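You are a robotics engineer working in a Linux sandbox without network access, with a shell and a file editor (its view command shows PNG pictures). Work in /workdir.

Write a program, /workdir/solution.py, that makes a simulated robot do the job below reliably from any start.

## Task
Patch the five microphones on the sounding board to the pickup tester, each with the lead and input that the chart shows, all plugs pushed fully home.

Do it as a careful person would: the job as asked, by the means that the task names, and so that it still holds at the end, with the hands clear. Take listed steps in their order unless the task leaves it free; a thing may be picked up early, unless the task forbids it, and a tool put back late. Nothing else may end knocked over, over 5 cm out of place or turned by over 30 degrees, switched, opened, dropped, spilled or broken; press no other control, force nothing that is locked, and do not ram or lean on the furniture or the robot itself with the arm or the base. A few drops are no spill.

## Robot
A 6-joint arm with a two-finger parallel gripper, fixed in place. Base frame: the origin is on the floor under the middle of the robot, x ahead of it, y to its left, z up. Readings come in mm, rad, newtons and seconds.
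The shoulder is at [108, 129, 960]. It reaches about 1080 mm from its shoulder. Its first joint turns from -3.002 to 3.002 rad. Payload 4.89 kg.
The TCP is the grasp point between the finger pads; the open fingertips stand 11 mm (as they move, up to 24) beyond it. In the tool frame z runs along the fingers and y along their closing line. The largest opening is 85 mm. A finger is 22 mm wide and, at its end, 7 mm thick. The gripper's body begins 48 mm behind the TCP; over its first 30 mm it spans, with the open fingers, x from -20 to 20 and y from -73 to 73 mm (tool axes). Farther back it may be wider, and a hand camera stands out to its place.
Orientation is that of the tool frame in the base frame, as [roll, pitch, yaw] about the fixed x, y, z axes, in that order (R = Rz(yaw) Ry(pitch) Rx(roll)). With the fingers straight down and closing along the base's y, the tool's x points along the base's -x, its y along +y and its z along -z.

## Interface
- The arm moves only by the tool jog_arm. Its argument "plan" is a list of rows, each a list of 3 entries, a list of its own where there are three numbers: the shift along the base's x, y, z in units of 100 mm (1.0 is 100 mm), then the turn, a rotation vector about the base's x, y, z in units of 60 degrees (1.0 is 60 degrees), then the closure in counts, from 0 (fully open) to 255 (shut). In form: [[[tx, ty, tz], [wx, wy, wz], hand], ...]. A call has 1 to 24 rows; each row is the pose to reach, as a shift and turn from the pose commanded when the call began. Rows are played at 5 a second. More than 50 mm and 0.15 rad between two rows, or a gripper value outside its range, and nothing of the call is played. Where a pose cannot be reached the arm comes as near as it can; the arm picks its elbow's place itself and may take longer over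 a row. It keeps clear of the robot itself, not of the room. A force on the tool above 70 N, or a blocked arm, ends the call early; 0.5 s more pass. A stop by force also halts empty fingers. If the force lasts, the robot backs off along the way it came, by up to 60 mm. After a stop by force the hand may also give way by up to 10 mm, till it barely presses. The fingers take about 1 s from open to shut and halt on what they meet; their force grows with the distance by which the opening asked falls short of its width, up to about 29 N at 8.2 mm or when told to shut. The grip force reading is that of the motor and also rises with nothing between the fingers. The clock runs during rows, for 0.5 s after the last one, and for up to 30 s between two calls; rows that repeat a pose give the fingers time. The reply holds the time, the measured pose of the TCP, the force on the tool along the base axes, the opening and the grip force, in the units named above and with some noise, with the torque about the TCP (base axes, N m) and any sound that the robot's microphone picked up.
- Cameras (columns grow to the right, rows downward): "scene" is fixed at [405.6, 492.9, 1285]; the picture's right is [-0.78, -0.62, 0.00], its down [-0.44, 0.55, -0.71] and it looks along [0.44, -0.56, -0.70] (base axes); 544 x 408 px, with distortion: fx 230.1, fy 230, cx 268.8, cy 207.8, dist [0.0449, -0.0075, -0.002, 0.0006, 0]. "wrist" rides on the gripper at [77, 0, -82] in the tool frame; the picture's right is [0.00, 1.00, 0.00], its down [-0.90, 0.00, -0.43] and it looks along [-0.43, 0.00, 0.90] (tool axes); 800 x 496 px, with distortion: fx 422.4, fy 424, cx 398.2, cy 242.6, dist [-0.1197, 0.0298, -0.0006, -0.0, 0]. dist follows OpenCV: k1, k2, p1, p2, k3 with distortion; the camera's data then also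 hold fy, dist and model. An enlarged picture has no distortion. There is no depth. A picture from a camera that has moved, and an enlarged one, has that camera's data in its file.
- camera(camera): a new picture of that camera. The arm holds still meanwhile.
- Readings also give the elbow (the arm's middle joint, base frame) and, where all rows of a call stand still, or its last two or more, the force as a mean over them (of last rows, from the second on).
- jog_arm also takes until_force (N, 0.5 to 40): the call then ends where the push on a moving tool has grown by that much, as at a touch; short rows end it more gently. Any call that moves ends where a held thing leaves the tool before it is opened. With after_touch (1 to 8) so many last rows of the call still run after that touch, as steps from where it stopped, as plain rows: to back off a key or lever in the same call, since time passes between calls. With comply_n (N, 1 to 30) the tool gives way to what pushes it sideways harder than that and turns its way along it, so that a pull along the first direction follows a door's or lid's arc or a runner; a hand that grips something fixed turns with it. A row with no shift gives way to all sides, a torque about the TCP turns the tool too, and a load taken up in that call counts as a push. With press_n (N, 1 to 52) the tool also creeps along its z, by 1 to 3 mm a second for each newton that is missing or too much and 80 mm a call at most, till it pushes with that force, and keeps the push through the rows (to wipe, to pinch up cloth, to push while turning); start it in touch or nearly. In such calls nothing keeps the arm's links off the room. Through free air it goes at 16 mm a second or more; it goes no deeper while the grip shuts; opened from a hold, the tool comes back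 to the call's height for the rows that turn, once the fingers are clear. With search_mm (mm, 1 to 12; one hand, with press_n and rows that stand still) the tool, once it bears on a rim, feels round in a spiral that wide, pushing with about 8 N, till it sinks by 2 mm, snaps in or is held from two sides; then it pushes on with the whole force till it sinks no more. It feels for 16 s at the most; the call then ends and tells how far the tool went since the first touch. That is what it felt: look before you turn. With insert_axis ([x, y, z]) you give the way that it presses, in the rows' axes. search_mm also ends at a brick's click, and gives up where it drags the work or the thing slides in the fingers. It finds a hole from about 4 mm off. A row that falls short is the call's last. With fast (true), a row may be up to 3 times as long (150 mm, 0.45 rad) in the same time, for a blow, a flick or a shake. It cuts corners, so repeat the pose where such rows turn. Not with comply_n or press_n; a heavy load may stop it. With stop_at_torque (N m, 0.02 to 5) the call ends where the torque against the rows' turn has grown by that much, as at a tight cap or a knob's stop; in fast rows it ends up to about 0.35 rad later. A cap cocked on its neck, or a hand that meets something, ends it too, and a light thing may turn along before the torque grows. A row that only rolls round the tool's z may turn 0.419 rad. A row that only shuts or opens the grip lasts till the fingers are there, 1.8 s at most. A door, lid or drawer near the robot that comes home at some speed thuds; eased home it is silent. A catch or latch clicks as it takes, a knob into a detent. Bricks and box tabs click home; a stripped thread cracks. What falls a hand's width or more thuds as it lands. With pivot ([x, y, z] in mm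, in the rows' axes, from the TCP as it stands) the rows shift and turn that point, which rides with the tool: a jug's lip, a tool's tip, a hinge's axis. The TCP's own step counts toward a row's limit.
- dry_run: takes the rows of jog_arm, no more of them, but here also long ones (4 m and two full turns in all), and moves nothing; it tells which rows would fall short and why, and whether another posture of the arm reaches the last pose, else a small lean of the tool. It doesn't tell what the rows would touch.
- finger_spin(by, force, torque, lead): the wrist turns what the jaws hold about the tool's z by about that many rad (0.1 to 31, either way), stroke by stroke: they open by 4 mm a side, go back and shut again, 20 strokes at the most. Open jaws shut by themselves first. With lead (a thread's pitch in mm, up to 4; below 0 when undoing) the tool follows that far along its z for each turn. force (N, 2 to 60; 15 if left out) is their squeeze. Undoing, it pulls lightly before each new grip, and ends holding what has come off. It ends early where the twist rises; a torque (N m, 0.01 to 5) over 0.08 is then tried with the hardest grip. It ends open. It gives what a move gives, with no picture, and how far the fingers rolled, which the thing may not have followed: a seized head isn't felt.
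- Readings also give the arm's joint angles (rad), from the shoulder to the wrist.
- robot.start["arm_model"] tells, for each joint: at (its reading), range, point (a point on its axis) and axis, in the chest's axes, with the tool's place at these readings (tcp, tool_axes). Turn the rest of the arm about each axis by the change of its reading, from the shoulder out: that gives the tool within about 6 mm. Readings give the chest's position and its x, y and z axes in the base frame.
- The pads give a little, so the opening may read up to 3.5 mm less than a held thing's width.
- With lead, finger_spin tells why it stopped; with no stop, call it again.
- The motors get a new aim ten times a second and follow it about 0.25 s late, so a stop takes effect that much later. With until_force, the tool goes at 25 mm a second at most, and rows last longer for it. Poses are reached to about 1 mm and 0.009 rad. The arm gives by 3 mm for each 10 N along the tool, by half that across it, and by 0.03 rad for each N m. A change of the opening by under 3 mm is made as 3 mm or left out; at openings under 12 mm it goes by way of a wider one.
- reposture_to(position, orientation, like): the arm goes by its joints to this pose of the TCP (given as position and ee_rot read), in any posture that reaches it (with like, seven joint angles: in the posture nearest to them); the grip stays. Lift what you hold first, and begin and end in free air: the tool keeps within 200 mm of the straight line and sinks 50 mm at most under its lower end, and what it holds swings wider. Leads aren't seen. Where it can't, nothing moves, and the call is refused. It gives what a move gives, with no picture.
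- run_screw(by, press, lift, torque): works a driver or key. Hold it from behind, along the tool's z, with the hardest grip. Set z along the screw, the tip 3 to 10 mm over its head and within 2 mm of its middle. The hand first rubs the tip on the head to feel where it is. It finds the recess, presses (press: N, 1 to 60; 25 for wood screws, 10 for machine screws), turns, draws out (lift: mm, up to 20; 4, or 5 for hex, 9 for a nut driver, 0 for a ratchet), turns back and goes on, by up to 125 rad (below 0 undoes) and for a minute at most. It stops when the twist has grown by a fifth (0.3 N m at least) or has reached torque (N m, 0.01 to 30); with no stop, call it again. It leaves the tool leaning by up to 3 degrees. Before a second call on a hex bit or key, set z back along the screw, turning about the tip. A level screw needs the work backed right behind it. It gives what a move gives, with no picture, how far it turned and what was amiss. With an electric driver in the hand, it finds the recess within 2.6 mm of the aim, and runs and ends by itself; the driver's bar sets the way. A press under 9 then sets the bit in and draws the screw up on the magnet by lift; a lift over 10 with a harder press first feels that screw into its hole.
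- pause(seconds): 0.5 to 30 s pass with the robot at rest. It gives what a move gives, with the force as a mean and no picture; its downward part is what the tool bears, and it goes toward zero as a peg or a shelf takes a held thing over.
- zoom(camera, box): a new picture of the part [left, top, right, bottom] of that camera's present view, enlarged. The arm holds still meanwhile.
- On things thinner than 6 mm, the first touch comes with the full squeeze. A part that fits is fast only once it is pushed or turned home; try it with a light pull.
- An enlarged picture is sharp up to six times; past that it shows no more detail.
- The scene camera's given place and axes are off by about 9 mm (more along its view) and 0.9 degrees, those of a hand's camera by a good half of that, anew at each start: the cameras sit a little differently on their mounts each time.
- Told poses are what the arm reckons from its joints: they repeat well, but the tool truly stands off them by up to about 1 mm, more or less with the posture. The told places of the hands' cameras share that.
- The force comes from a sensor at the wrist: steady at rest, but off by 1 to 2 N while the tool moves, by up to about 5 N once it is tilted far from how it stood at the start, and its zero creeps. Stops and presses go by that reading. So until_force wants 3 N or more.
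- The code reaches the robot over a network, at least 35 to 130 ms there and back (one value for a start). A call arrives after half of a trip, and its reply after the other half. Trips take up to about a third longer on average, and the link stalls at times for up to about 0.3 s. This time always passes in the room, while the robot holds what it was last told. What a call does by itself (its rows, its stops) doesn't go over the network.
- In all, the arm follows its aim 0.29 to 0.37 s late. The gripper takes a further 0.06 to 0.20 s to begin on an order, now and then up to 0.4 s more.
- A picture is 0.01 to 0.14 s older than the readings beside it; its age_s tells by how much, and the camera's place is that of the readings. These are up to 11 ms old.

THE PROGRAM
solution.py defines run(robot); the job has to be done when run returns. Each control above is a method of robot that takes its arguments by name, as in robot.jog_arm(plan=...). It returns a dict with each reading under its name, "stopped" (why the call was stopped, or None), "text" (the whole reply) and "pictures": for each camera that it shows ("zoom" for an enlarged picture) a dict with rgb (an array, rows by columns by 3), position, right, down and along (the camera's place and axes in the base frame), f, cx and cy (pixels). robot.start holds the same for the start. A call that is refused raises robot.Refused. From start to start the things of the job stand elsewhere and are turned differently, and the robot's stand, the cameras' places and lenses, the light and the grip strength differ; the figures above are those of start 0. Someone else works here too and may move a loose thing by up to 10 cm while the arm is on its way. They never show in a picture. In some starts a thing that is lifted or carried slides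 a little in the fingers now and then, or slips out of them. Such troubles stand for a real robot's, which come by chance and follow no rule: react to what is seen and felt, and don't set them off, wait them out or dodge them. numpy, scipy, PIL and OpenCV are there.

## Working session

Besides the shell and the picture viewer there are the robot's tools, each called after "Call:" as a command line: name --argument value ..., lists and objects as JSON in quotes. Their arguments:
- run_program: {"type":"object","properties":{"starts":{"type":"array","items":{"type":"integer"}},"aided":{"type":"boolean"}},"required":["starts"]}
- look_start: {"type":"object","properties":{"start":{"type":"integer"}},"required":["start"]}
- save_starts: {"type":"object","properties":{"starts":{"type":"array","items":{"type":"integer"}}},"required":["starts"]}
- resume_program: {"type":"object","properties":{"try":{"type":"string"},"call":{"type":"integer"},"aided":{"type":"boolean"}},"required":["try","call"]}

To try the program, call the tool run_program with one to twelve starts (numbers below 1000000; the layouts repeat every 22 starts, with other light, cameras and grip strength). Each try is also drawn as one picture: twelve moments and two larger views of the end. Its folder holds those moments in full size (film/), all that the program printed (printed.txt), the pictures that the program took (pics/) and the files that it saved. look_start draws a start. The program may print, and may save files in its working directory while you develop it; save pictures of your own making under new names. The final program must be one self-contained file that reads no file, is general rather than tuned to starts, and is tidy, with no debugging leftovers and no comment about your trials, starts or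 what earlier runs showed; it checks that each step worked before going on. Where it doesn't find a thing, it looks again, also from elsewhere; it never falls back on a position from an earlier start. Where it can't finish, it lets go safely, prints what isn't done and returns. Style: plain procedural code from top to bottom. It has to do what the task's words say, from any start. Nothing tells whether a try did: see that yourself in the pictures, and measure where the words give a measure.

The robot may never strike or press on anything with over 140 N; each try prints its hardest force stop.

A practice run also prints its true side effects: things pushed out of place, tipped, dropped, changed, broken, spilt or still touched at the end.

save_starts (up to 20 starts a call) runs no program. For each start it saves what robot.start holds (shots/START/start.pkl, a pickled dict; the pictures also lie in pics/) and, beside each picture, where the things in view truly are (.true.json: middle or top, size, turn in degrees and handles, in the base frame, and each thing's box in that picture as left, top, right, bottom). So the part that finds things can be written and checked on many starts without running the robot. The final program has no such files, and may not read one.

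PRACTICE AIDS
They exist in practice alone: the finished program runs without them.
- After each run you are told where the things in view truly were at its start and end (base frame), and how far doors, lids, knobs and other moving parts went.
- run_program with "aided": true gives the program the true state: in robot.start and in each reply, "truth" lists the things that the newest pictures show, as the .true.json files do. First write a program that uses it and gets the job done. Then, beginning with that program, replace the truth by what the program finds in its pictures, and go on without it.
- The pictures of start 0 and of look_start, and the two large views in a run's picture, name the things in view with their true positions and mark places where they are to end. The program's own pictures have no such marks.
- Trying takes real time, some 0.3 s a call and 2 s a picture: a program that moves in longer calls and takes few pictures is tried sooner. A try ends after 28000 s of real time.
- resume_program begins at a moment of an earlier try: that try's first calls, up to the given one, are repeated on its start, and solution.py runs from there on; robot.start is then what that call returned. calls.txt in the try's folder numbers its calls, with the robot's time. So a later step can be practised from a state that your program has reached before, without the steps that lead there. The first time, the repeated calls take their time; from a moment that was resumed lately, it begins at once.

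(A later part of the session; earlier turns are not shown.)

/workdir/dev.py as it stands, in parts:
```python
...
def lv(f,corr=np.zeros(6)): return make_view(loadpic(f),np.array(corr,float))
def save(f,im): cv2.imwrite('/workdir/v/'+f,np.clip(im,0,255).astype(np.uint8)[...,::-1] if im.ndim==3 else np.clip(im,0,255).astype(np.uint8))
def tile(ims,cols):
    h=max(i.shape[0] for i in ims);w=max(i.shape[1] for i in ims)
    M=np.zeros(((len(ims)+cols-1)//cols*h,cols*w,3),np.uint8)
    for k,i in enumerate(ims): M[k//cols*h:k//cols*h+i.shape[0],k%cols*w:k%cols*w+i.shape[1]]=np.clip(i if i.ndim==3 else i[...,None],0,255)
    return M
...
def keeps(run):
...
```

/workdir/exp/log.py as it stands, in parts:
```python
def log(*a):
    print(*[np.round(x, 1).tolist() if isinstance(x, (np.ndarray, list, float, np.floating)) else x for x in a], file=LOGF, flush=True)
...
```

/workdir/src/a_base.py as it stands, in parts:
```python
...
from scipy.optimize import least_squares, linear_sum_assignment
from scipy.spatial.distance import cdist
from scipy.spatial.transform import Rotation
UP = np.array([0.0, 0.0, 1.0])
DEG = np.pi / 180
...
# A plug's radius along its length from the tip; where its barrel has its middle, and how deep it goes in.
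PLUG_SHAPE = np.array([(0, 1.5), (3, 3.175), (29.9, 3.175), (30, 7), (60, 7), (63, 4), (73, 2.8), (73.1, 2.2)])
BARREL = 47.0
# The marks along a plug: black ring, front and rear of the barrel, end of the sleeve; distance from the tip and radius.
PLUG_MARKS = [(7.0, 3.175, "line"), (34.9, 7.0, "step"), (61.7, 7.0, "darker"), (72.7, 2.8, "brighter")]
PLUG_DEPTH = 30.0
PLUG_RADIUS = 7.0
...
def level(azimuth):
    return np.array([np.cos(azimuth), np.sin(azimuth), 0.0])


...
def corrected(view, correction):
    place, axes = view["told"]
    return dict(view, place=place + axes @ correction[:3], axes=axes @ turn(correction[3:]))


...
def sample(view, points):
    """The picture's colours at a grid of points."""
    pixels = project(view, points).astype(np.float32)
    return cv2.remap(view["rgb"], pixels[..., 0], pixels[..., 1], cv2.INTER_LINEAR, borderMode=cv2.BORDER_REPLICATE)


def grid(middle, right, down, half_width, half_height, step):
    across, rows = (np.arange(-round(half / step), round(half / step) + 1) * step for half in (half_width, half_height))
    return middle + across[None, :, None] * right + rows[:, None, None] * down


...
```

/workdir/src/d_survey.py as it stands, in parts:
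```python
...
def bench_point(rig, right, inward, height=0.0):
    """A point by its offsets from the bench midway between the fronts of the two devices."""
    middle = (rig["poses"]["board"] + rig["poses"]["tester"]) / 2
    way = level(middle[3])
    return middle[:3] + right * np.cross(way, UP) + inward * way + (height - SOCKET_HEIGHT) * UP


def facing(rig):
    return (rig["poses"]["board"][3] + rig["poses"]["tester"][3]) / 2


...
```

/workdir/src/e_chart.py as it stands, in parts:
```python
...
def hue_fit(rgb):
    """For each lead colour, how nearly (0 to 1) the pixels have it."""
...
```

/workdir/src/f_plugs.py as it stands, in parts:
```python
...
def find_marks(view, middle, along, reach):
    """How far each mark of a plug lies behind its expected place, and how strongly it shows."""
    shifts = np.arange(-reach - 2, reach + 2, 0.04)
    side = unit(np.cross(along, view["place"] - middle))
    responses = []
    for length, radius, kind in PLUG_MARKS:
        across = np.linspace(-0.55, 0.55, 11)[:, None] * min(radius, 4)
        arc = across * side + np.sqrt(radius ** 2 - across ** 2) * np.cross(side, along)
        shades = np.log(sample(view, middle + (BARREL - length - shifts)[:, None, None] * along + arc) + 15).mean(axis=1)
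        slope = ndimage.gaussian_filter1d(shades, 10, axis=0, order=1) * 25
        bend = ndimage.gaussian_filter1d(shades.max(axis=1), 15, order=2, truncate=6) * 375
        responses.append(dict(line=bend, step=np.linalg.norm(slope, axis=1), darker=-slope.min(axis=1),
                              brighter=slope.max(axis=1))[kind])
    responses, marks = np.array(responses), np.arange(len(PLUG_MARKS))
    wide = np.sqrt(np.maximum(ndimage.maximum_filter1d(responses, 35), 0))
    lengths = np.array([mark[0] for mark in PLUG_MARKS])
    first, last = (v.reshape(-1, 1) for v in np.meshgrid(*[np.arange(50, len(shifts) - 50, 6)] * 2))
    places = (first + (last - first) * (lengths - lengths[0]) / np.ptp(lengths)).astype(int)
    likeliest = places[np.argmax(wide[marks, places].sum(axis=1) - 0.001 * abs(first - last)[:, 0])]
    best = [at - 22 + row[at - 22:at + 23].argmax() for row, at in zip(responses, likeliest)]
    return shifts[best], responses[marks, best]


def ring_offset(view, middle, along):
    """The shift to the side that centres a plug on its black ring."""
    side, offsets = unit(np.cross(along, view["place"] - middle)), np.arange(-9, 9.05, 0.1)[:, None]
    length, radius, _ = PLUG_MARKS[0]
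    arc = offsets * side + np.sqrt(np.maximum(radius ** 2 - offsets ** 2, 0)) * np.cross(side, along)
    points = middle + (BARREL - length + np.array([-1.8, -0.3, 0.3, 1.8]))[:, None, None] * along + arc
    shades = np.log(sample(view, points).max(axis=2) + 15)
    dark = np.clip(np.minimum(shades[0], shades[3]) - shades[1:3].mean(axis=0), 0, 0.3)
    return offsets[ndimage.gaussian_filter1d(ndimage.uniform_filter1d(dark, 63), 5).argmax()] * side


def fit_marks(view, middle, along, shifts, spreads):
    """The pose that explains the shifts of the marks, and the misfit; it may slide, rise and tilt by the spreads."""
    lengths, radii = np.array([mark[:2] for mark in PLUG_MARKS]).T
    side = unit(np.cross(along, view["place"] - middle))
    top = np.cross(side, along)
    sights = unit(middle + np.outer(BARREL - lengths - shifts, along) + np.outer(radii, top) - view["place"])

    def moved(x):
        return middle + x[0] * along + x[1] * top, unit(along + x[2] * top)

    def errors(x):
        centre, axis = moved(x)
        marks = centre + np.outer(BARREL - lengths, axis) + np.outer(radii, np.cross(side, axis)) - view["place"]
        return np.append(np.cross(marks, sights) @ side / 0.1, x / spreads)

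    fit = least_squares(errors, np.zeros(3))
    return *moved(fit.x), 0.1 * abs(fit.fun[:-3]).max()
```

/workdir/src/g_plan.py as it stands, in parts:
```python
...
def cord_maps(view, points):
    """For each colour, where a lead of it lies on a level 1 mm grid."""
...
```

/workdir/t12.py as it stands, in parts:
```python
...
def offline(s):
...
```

```bash
cd /workdir && python3 - <<'E'
import re
p='src/a_base.py'; s=open(p).read()
s=s.replace("(30, 7), (60, 7), (63, 4), (73, 2.8), (73.1, 2.2)])","(30, 7), (61, 7), (63, 4), (73, 2.9), (73.1, 2.2)])")
s=s.replace('''# The marks along a plug: black ring, front and rear of the barrel, end of the sleeve; distance from the tip and radius.
PLUG_MARKS = [(7.0, 3.175, "line"), (34.9, 7.0, "step"), (61.7, 7.0, "darker"), (72.7, 2.8, "brighter")]
''','''# The marks along a plug: black ring, front and rear of the barrel, end of the sleeve.
# Each has its distance from the tip, its radius, its kind and how far it can be trusted.
PLUG_MARKS = [(7.0, 3.175, "line", 1.5), (35.0, 7.0, "step", 0.3), (63.0, 5.8, "darker", 1.0), (72.85, 2.95, "brighter", 1.0)]
PLUG_LENGTH = 73.0
CORD_RADIUS = 2.2
''')
s=s.replace("from scipy.spatial.distance import cdist","from scipy.sparse.csgraph import dijkstra\nfrom scipy.spatial.distance import cdist")
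open(p,'w').write(s)
p='src/f_plugs.py'; s=open(p).read()
s=s.replace("for length, radius, kind in PLUG_MARKS:","for length, radius, kind, _ in PLUG_MARKS:")
s=s.replace('''    lengths = np.array([mark[0] for mark in PLUG_MARKS])
''','''    lengths, trust = np.array([(mark[0], mark[3]) for mark in PLUG_MARKS]).T
''')
s=s.replace("np.argmax(wide[marks, places].sum(axis=1) - 0.001 * abs(first - last)[:, 0])","np.argmax(wide[marks, places] @ trust - 0.003 * abs(first - last)[:, 0])")
a=s.index("def ring_offset"); b=s.index("def fit_marks")
s=s[:a]+s[b:]
s=s.replace('''def fit_marks(view, middle, along, shifts, spreads):
    """The pose that explains the shifts of the marks, and the misfit; it may slide, rise and tilt by the spreads."""
    lengths, radii = np.array([mark[:2] for mark in PLUG_MARKS]).T
''','''def fit_marks(view, middle, along, shifts):
    """The pose, slid, raised and tilted, that explains the shifts of the marks, and its misfit."""
    lengths, radii, trust = np.array([(mark[0], mark[1], mark[3]) for mark in PLUG_MARKS]).T
''')
s=s.replace("return np.append(np.cross(marks, sights) @ side / 0.1, x / spreads)","return np.append(np.cross(marks, sights) @ side * trust / 0.1, x / [10, 1.5, 0.04])")
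open(p,'w').write(s)
E
cat > t19.py <<'E'
from dev import *
for run in ('013_start15','012_start3','012_start21'):
  for i,k in enumerate(keeps('runs/'+run)):
    if 'view' not in k: continue
    v=corrected(dict(k['view'],told=k['mount']),k['correction']); m0,a0=k['hold']; m0=m0*[1,0,1]
    sh,st=find_marks(v,m0,a0,12)
    m,a,res=fit_marks(v,m0,a0,sh); top=np.array([a0[2],0,-a0[0]]); d=m+BARREL*a-m0-BARREL*a0
    print(i,sh,st,'tip',np.array([d@a0,d@top]),'pitch %.1f res %.2f'%(np.arcsin(a@top)/DEG,res))
E
python3 t19.py
```

```text
0 [-1.32 -1.36 -1.44 -1.36] [0.34 1.1  0.75 0.52] tip [ 1.24 -0.57] pitch -0.3 res 0.02
1 [-0.12 -0.12 -0.24 -0.16] [0.49 1.   0.56 0.49] tip [ 0.05 -0.5 ] pitch -0.3 res 0.03
2 [0.2  0.12 0.16 0.12] [0.38 0.75 0.97 0.73] tip [-0.19 -0.03] pitch 0.1 res 0.02
3 [-0.2  -0.2  -0.24 -0.36] [0.3  0.76 1.05 0.97] tip [0.22 0.38] pitch 0.5 res 0.02
4 [-0.36 -0.36 -0.32 -0.28] [0.55 0.79 0.78 0.46] tip [ 0.31 -0.14] pitch -0.1 res 0.00
5 [-0.24 -0.2  -0.12 -0.08] [0.5  0.78 0.83 0.62] tip [ 0.23 -0.02] pitch -0.1 res 0.00
6 [-1.04 -0.92 -1.04 -1.08] [0.37 0.93 1.07 0.77] tip [1.09 0.35] pitch 0.3 res 0.02
7 [-0.2  -0.16 -0.24 -0.16] [0.47 1.03 0.77 0.76] tip [ 0.15 -0.33] pitch -0.2 res 0.03
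8 [-0.76 -0.64 -0.88 -0.92] [0.31 0.09 1.24 0.86] tip [0.78 0.1 ] pitch 0.3 res 0.03
9 [2.72 2.52 2.56 2.44] [0.44 0.51 1.09 0.88] tip [-2.69 -0.11] pitch 0.3 res 0.05
10 [0.24 0.16 0.28 0.28] [0.38 0.39 1.34 0.81] tip [-0.25  0.02] pitch -0.1 res 0.02
11 [-0.32 -0.4  -0.28 -0.24] [0.28 0.57 1.2  1.01] tip [ 0.31 -0.06] pitch -0.3 res 0.02
12 [-0.92 -1.   -0.96 -0.96] [0.45 0.34 1.14 0.87] tip [ 0.88 -0.17] pitch -0.1 res 0.01
13 [-0.16 -0.24 -0.16 -0.2 ] [0.44 1.68 1.15 0.8 ] tip [0.17 0.05] pitch 0.1 res 0.02
0 [2.48 2.32 2.08 1.96] [0.54 0.57 0.51 0.66] tip [-2.49 -0.07] pitch 0.4 res 0.01
1 [2.44 2.16 2.   1.8 ] [0.45 0.64 0.77 0.63] tip [-2.41  0.06] pitch 0.6 res 0.04
2 [-0.16 -0.16 -0.36 -0.48] [0.46 0.82 0.76 0.44] tip [0.25 0.33] pitch 0.5 res 0.00
3 [-0.12 -0.16 -0.32 -0.52] [0.42 0.53 0.74 0.52] tip [0.28 0.62] pitch 0.7 res 0.02
4 [1.64 1.44 1.24 0.96] [0.58 0.68 0.87 0.75] tip [-1.48  0.56] pitch 0.9 res 0.04
5 [1.64 1.36 1.24 0.92] [0.42 0.83 0.9  0.79] tip [-1.46  0.61] pitch 1.0 res 0.06
6 [-0.92 -0.88 -1.12 -1.36] [0.4  1.   0.91 0.7 ] tip [1.15 0.91] pitch 0.9 res 0.02
7 [-0.88 -1.04 -1.12 -1.36] [0.44 0.71 0.84 0.73] tip [1.03 0.56] pitch 0.8 res 0.04
8 [-1.16 -1.12 -1.28 -1.48] [0.41 1.26 0.93 0.69] tip [1.36 0.81] pitch 0.8 res 0.02
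9 [-1.12 -1.16 -1.28 -1.48] [0.41 0.86 0.86 0.75] tip [1.29 0.65] pitch 0.7 res 0.02
10 [1.12 1.08 1.12 1.  ] [0.59 0.82 0.9  0.81] tip [-0.99  0.46] pitch 0.4 res 0.02
11 [1.08 0.96 1.12 0.96] [0.42 0.81 0.93 0.78] tip [-0.93  0.55] pitch 0.4 res 0.05
12 [1.36 1.12 0.88 0.52] [0.56 1.08 1.11 0.96] tip [-1.14  0.78] pitch 1.2 res 0.05
13 [1.32 1.08 0.88 0.52] [0.38 1.22 1.11 0.92] tip [-1.09  0.81] pitch 1.2 res 0.05
14 [0.76 0.88 0.6  0.28] [0.41 0.91 1.1  0.89] tip [-0.38  1.44] pitch 1.2 res 0.03
15 [0.76 0.68 0.6  0.32] [0.44 1.1  1.06 0.89] tip [-0.51  0.95] pitch 0.9 res 0.04
16 [-0.88 -0.96 -1.12 -1.44] [0.44 0.31 1.2  0.95] tip [1.15 1.04] pitch 1.1 res 0.04
17 [-0.84 -1.   -1.12 -1.4 ] [0.46 1.27 1.13 0.97] tip [1.03 0.7 ] pitch 0.9 res 0.04
18 [3.32 3.08 3.   2.76] [0.53 1.3  0.95 0.97] tip [-3.19  0.41] pitch 0.7 res 0.05
19 [3.28 3.04 3.04 2.72] [0.43 1.7  1.18 0.99] tip [-3.04  0.83] pitch 0.9 res 0.07
0 [3.2  3.04 2.8  2.92] [0.21 0.61 0.74 0.59] tip [-3.37 -1.27] pitch -0.5 res 0.05
1 [3.08 2.88 2.76 2.72] [0.18 0.61 0.84 0.73] tip [-3.14 -0.54] pitch 0.1 res 0.01
2 [-2.04 -2.12 -2.32 -2.12] [0.5  1.26 0.7  0.41] tip [ 1.79 -1.24] pitch -0.7 res 0.05
3 [-2.04 -2.12 -2.28 -2.12] [0.48 0.93 0.71 0.47] tip [ 1.84 -1.03] pitch -0.5 res 0.04
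4 [-2.16 -2.24 -2.4  -2.32] [0.44 1.12 0.8  0.58] tip [ 2.02 -0.7 ] pitch -0.3 res 0.03
5 [-2.12 -2.24 -2.4  -2.32] [0.57 0.77 0.86 0.57] tip [ 1.96 -0.81] pitch -0.3 res 0.03
```

```bash
cd /workdir && cat > t20.py <<'E'
from t12 import *
PAL=np.array([(255,0,0),(255,255,0),(0,255,0),(0,100,255),(255,255,255)])
def over(fs,rig):
    w=level(facing(rig)); r=np.cross(w,UP)
    pts=grid(bench_point(rig,0,-125,CORD_RADIUS),r,-w,340,160,1.0)
    vs=[lv(f,rig['correction']) for f in fs]
    a,b=[sample(v,pts) for v in vs]; a[:,340:]=b[:,340:]
    m,n=[cord_maps(v,pts) for v in vs]; m[:,340:]=n[:,340:]
    return a,np.clip(m@PAL,0,255)
if __name__=='__main__':
    ims=[]
    k=keeps('runs/013_start15')[0]; P='runs/013_start15/pics/'
    for a in (200,296): ims+=over([P+'%03d_zoom.png'%(a+i) for i in (0,1)],k)
    for s in (2,17,19):
        rig,_=offline(s); ims+=over(sorted(glob.glob('runs/011_start%d/pics/*zoom.png'%s))[:2],rig)
    save('cords.png',tile(ims,2))
E
python3 t20.py
```

```text
(no output)
```

View /workdir/v/cords.png

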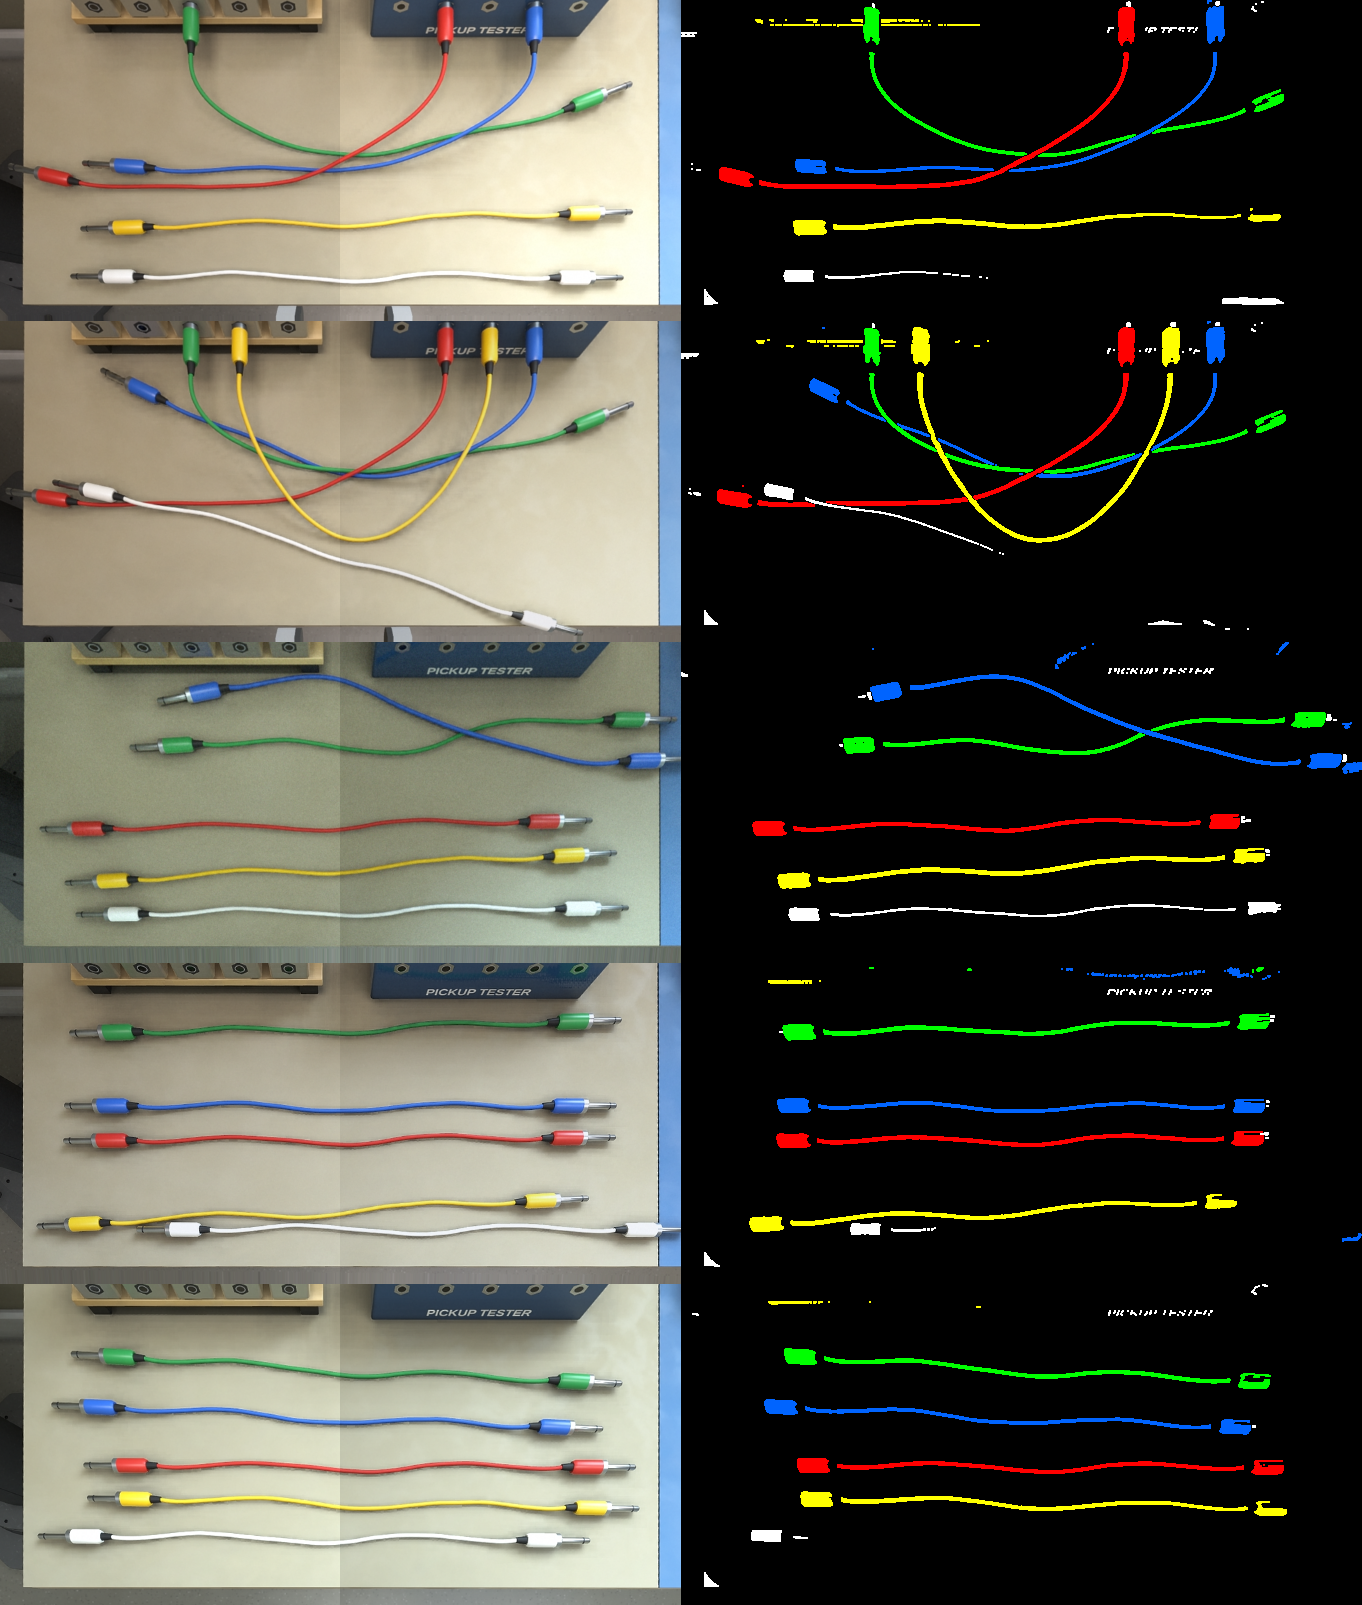

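```bash
cd /workdir && cat > t21.py <<'E'
from t12 import *
def maps2(view, points):
    colours = cv2.GaussianBlur(sample(view, points),(0,0),0.7)
    bench = cv2.medianBlur(colours.astype(np.uint8), 35).astype(np.float32)
    change = np.log((colours + 15) / (bench + 15))
    return change, hue_fit(colours)
ims=[]
def over(fs,rig):
    w=level(facing(rig)); r=np.cross(w,UP)
    pts=grid(bench_point(rig,0,-200,CORD_RADIUS),r,-w,340,75,1.0)
    vs=[lv(f,rig['correction']) for f in fs]
    (a,h),(b,g)=[maps2(v,pts) for v in vs]; a[:,340:]=b[:,340:]; h[:,340:]=g[:,340:]
    m=(a[...,2]>0.09)&(a.min(axis=2)>-0.06)&(h[...,-1]>0.5)
    return 128+400*a, ndimage.binary_opening(m,np.ones((2,2)))*255
k=keeps('runs/013_start15')[0]; P='runs/013_start15/pics/'
for a in (200,296): ims+=over([P+'%03d_zoom.png'%(a+i) for i in (0,1)],k)
for s in (0,2,4,6,10,13,17,19,20):
    rig,_=offline(s); ims+=over(sorted(glob.glob('runs/011_start%d/pics/*zoom.png'%s))[:2],rig)
save('cords.png',tile(ims,2))
E
python3 t21.py
```

```text
(no output)
```

View /workdir/v/cords.png

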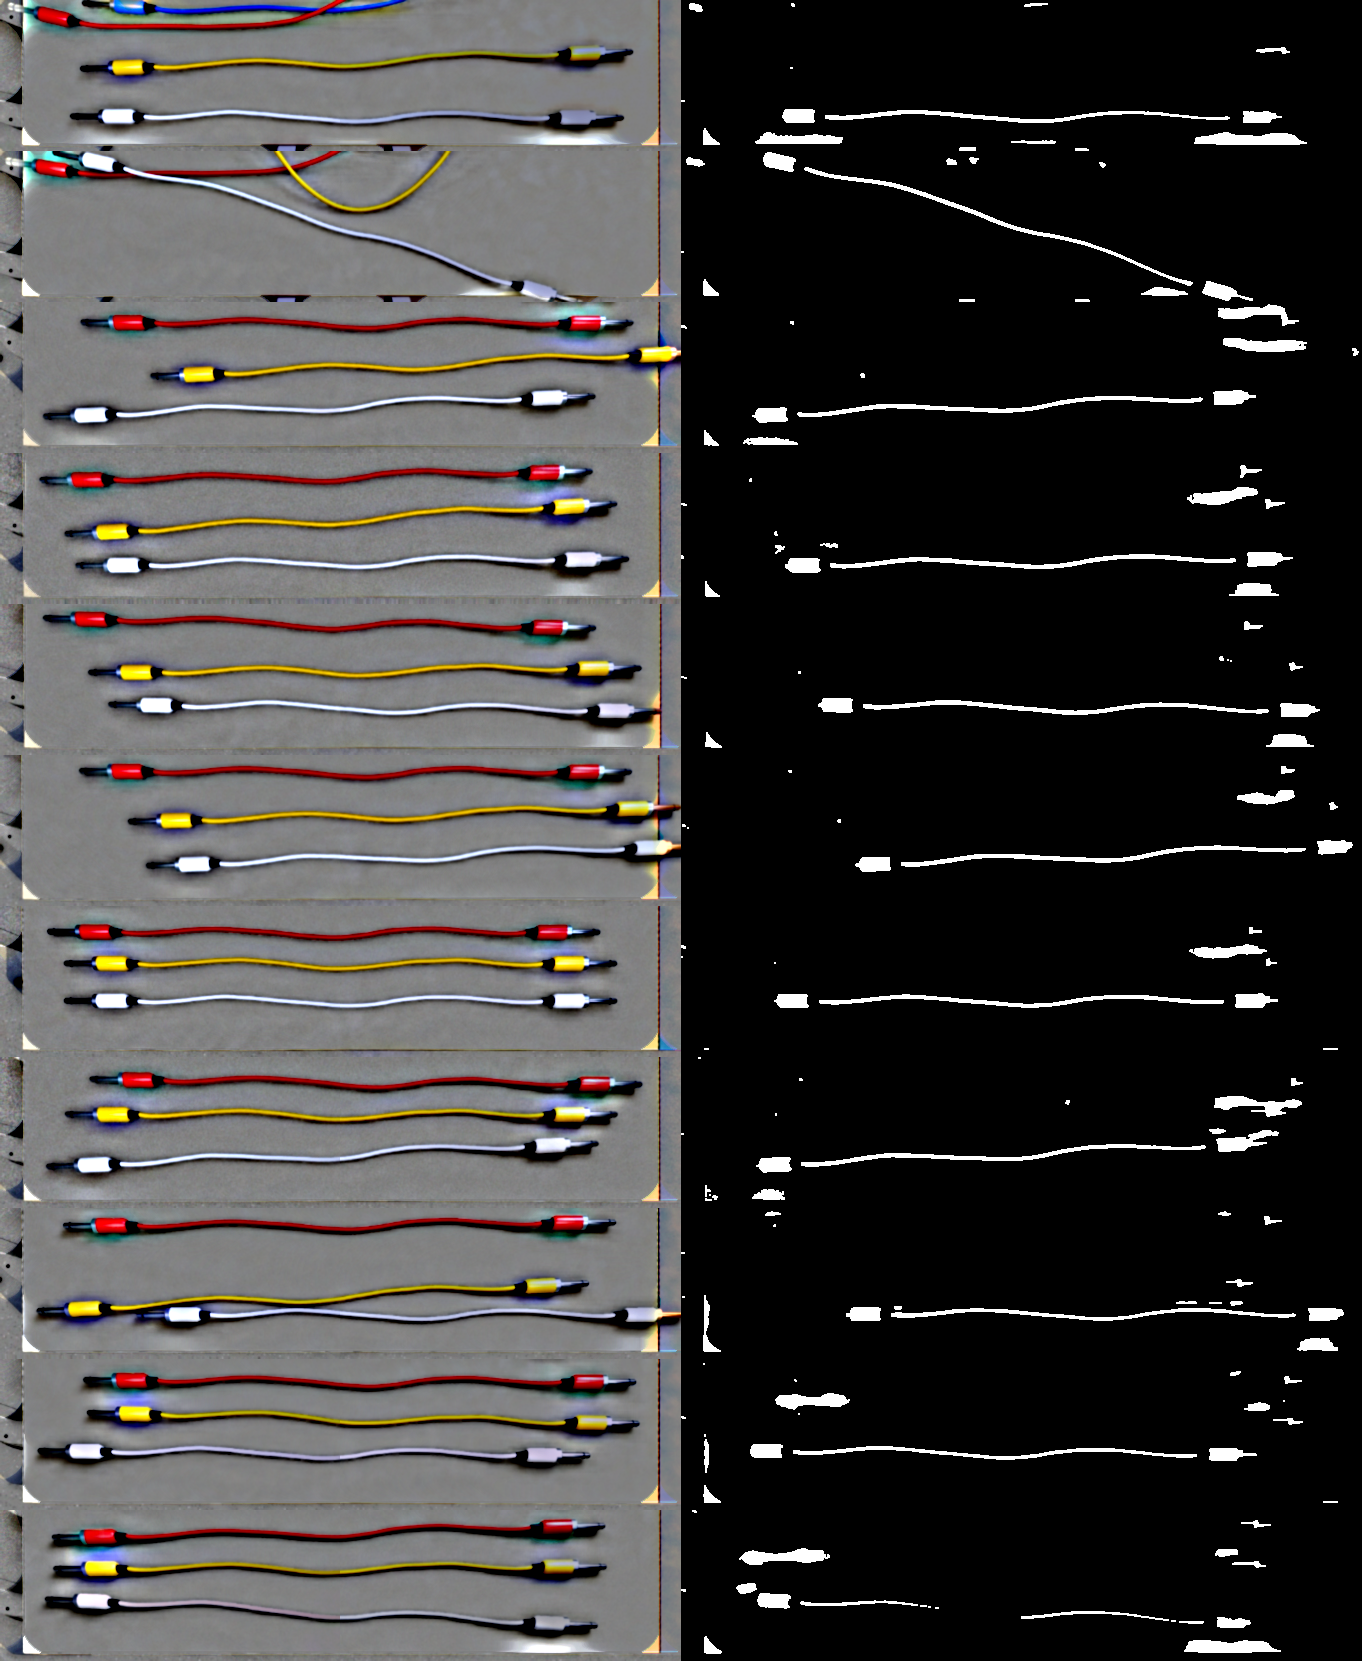

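```bash
cd /workdir && sed -i 's/astype(np.uint8), 35)/astype(np.uint8), 71)/; s/m=(a\[...,2\]>0.09)&(a.min(axis=2)>-0.06)&(h\[...,-1\]>0.5)/m=(a[...,2]>0.05)\&(a.min(axis=2)>-0.08)\&(a[...,2]-a[...,:2].mean(axis=2)>0.05)\&(h[...,-1]>0.5)/; s/return 128+400\*a, ndimage/return 0+ndimage/; s/(2,2)))\*255/(2,2)))[None]*255/; s/ims+=over(\(.*\))$/ims+=list(over(\1))/' t21.py && python3 t21.py
```

```text
(no output)
```

View /workdir/v/cords.png

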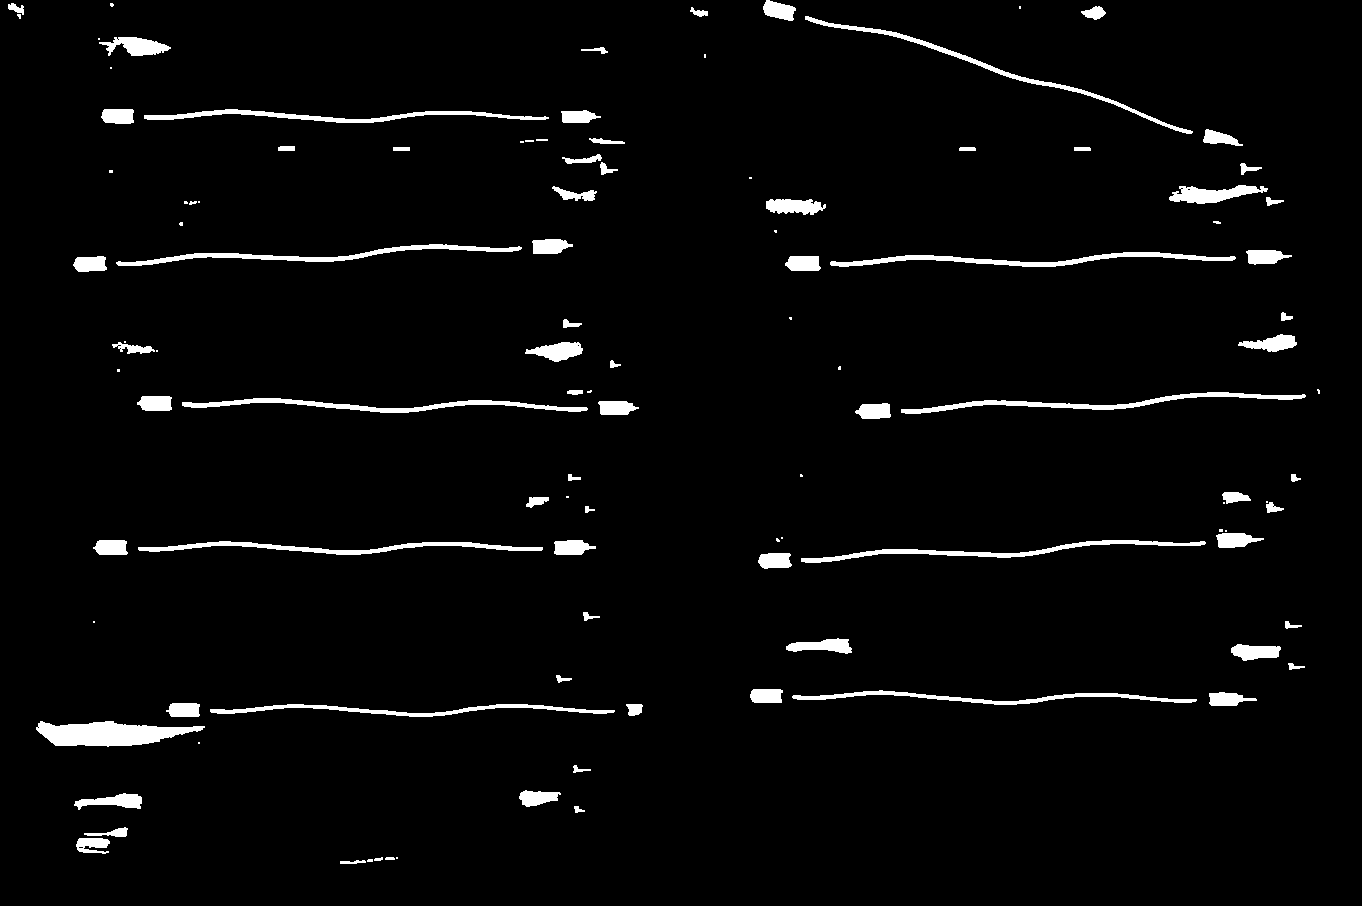

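```bash
cd /workdir && python3 - <<'E'
s=open('t21.py').read()
s=s.replace("astype(np.uint8), 71)","astype(np.uint8), 35)")
s=s.replace("    return change, hue_fit(colours)","    b=np.log(colours[...,2]+15); change[...,0]=b-ndimage.grey_opening(b,8)\n    return change, hue_fit(colours)")
import re
s=re.sub(r"    m=\(a\[.*\n","    m=(a[...,2]>0.05)&(a[...,0]>0.06)&(h[...,-1]>0.5)\n",s)
open('t21.py','w').write(s)
E
python3 t21.py
```

```text
(no output)
```

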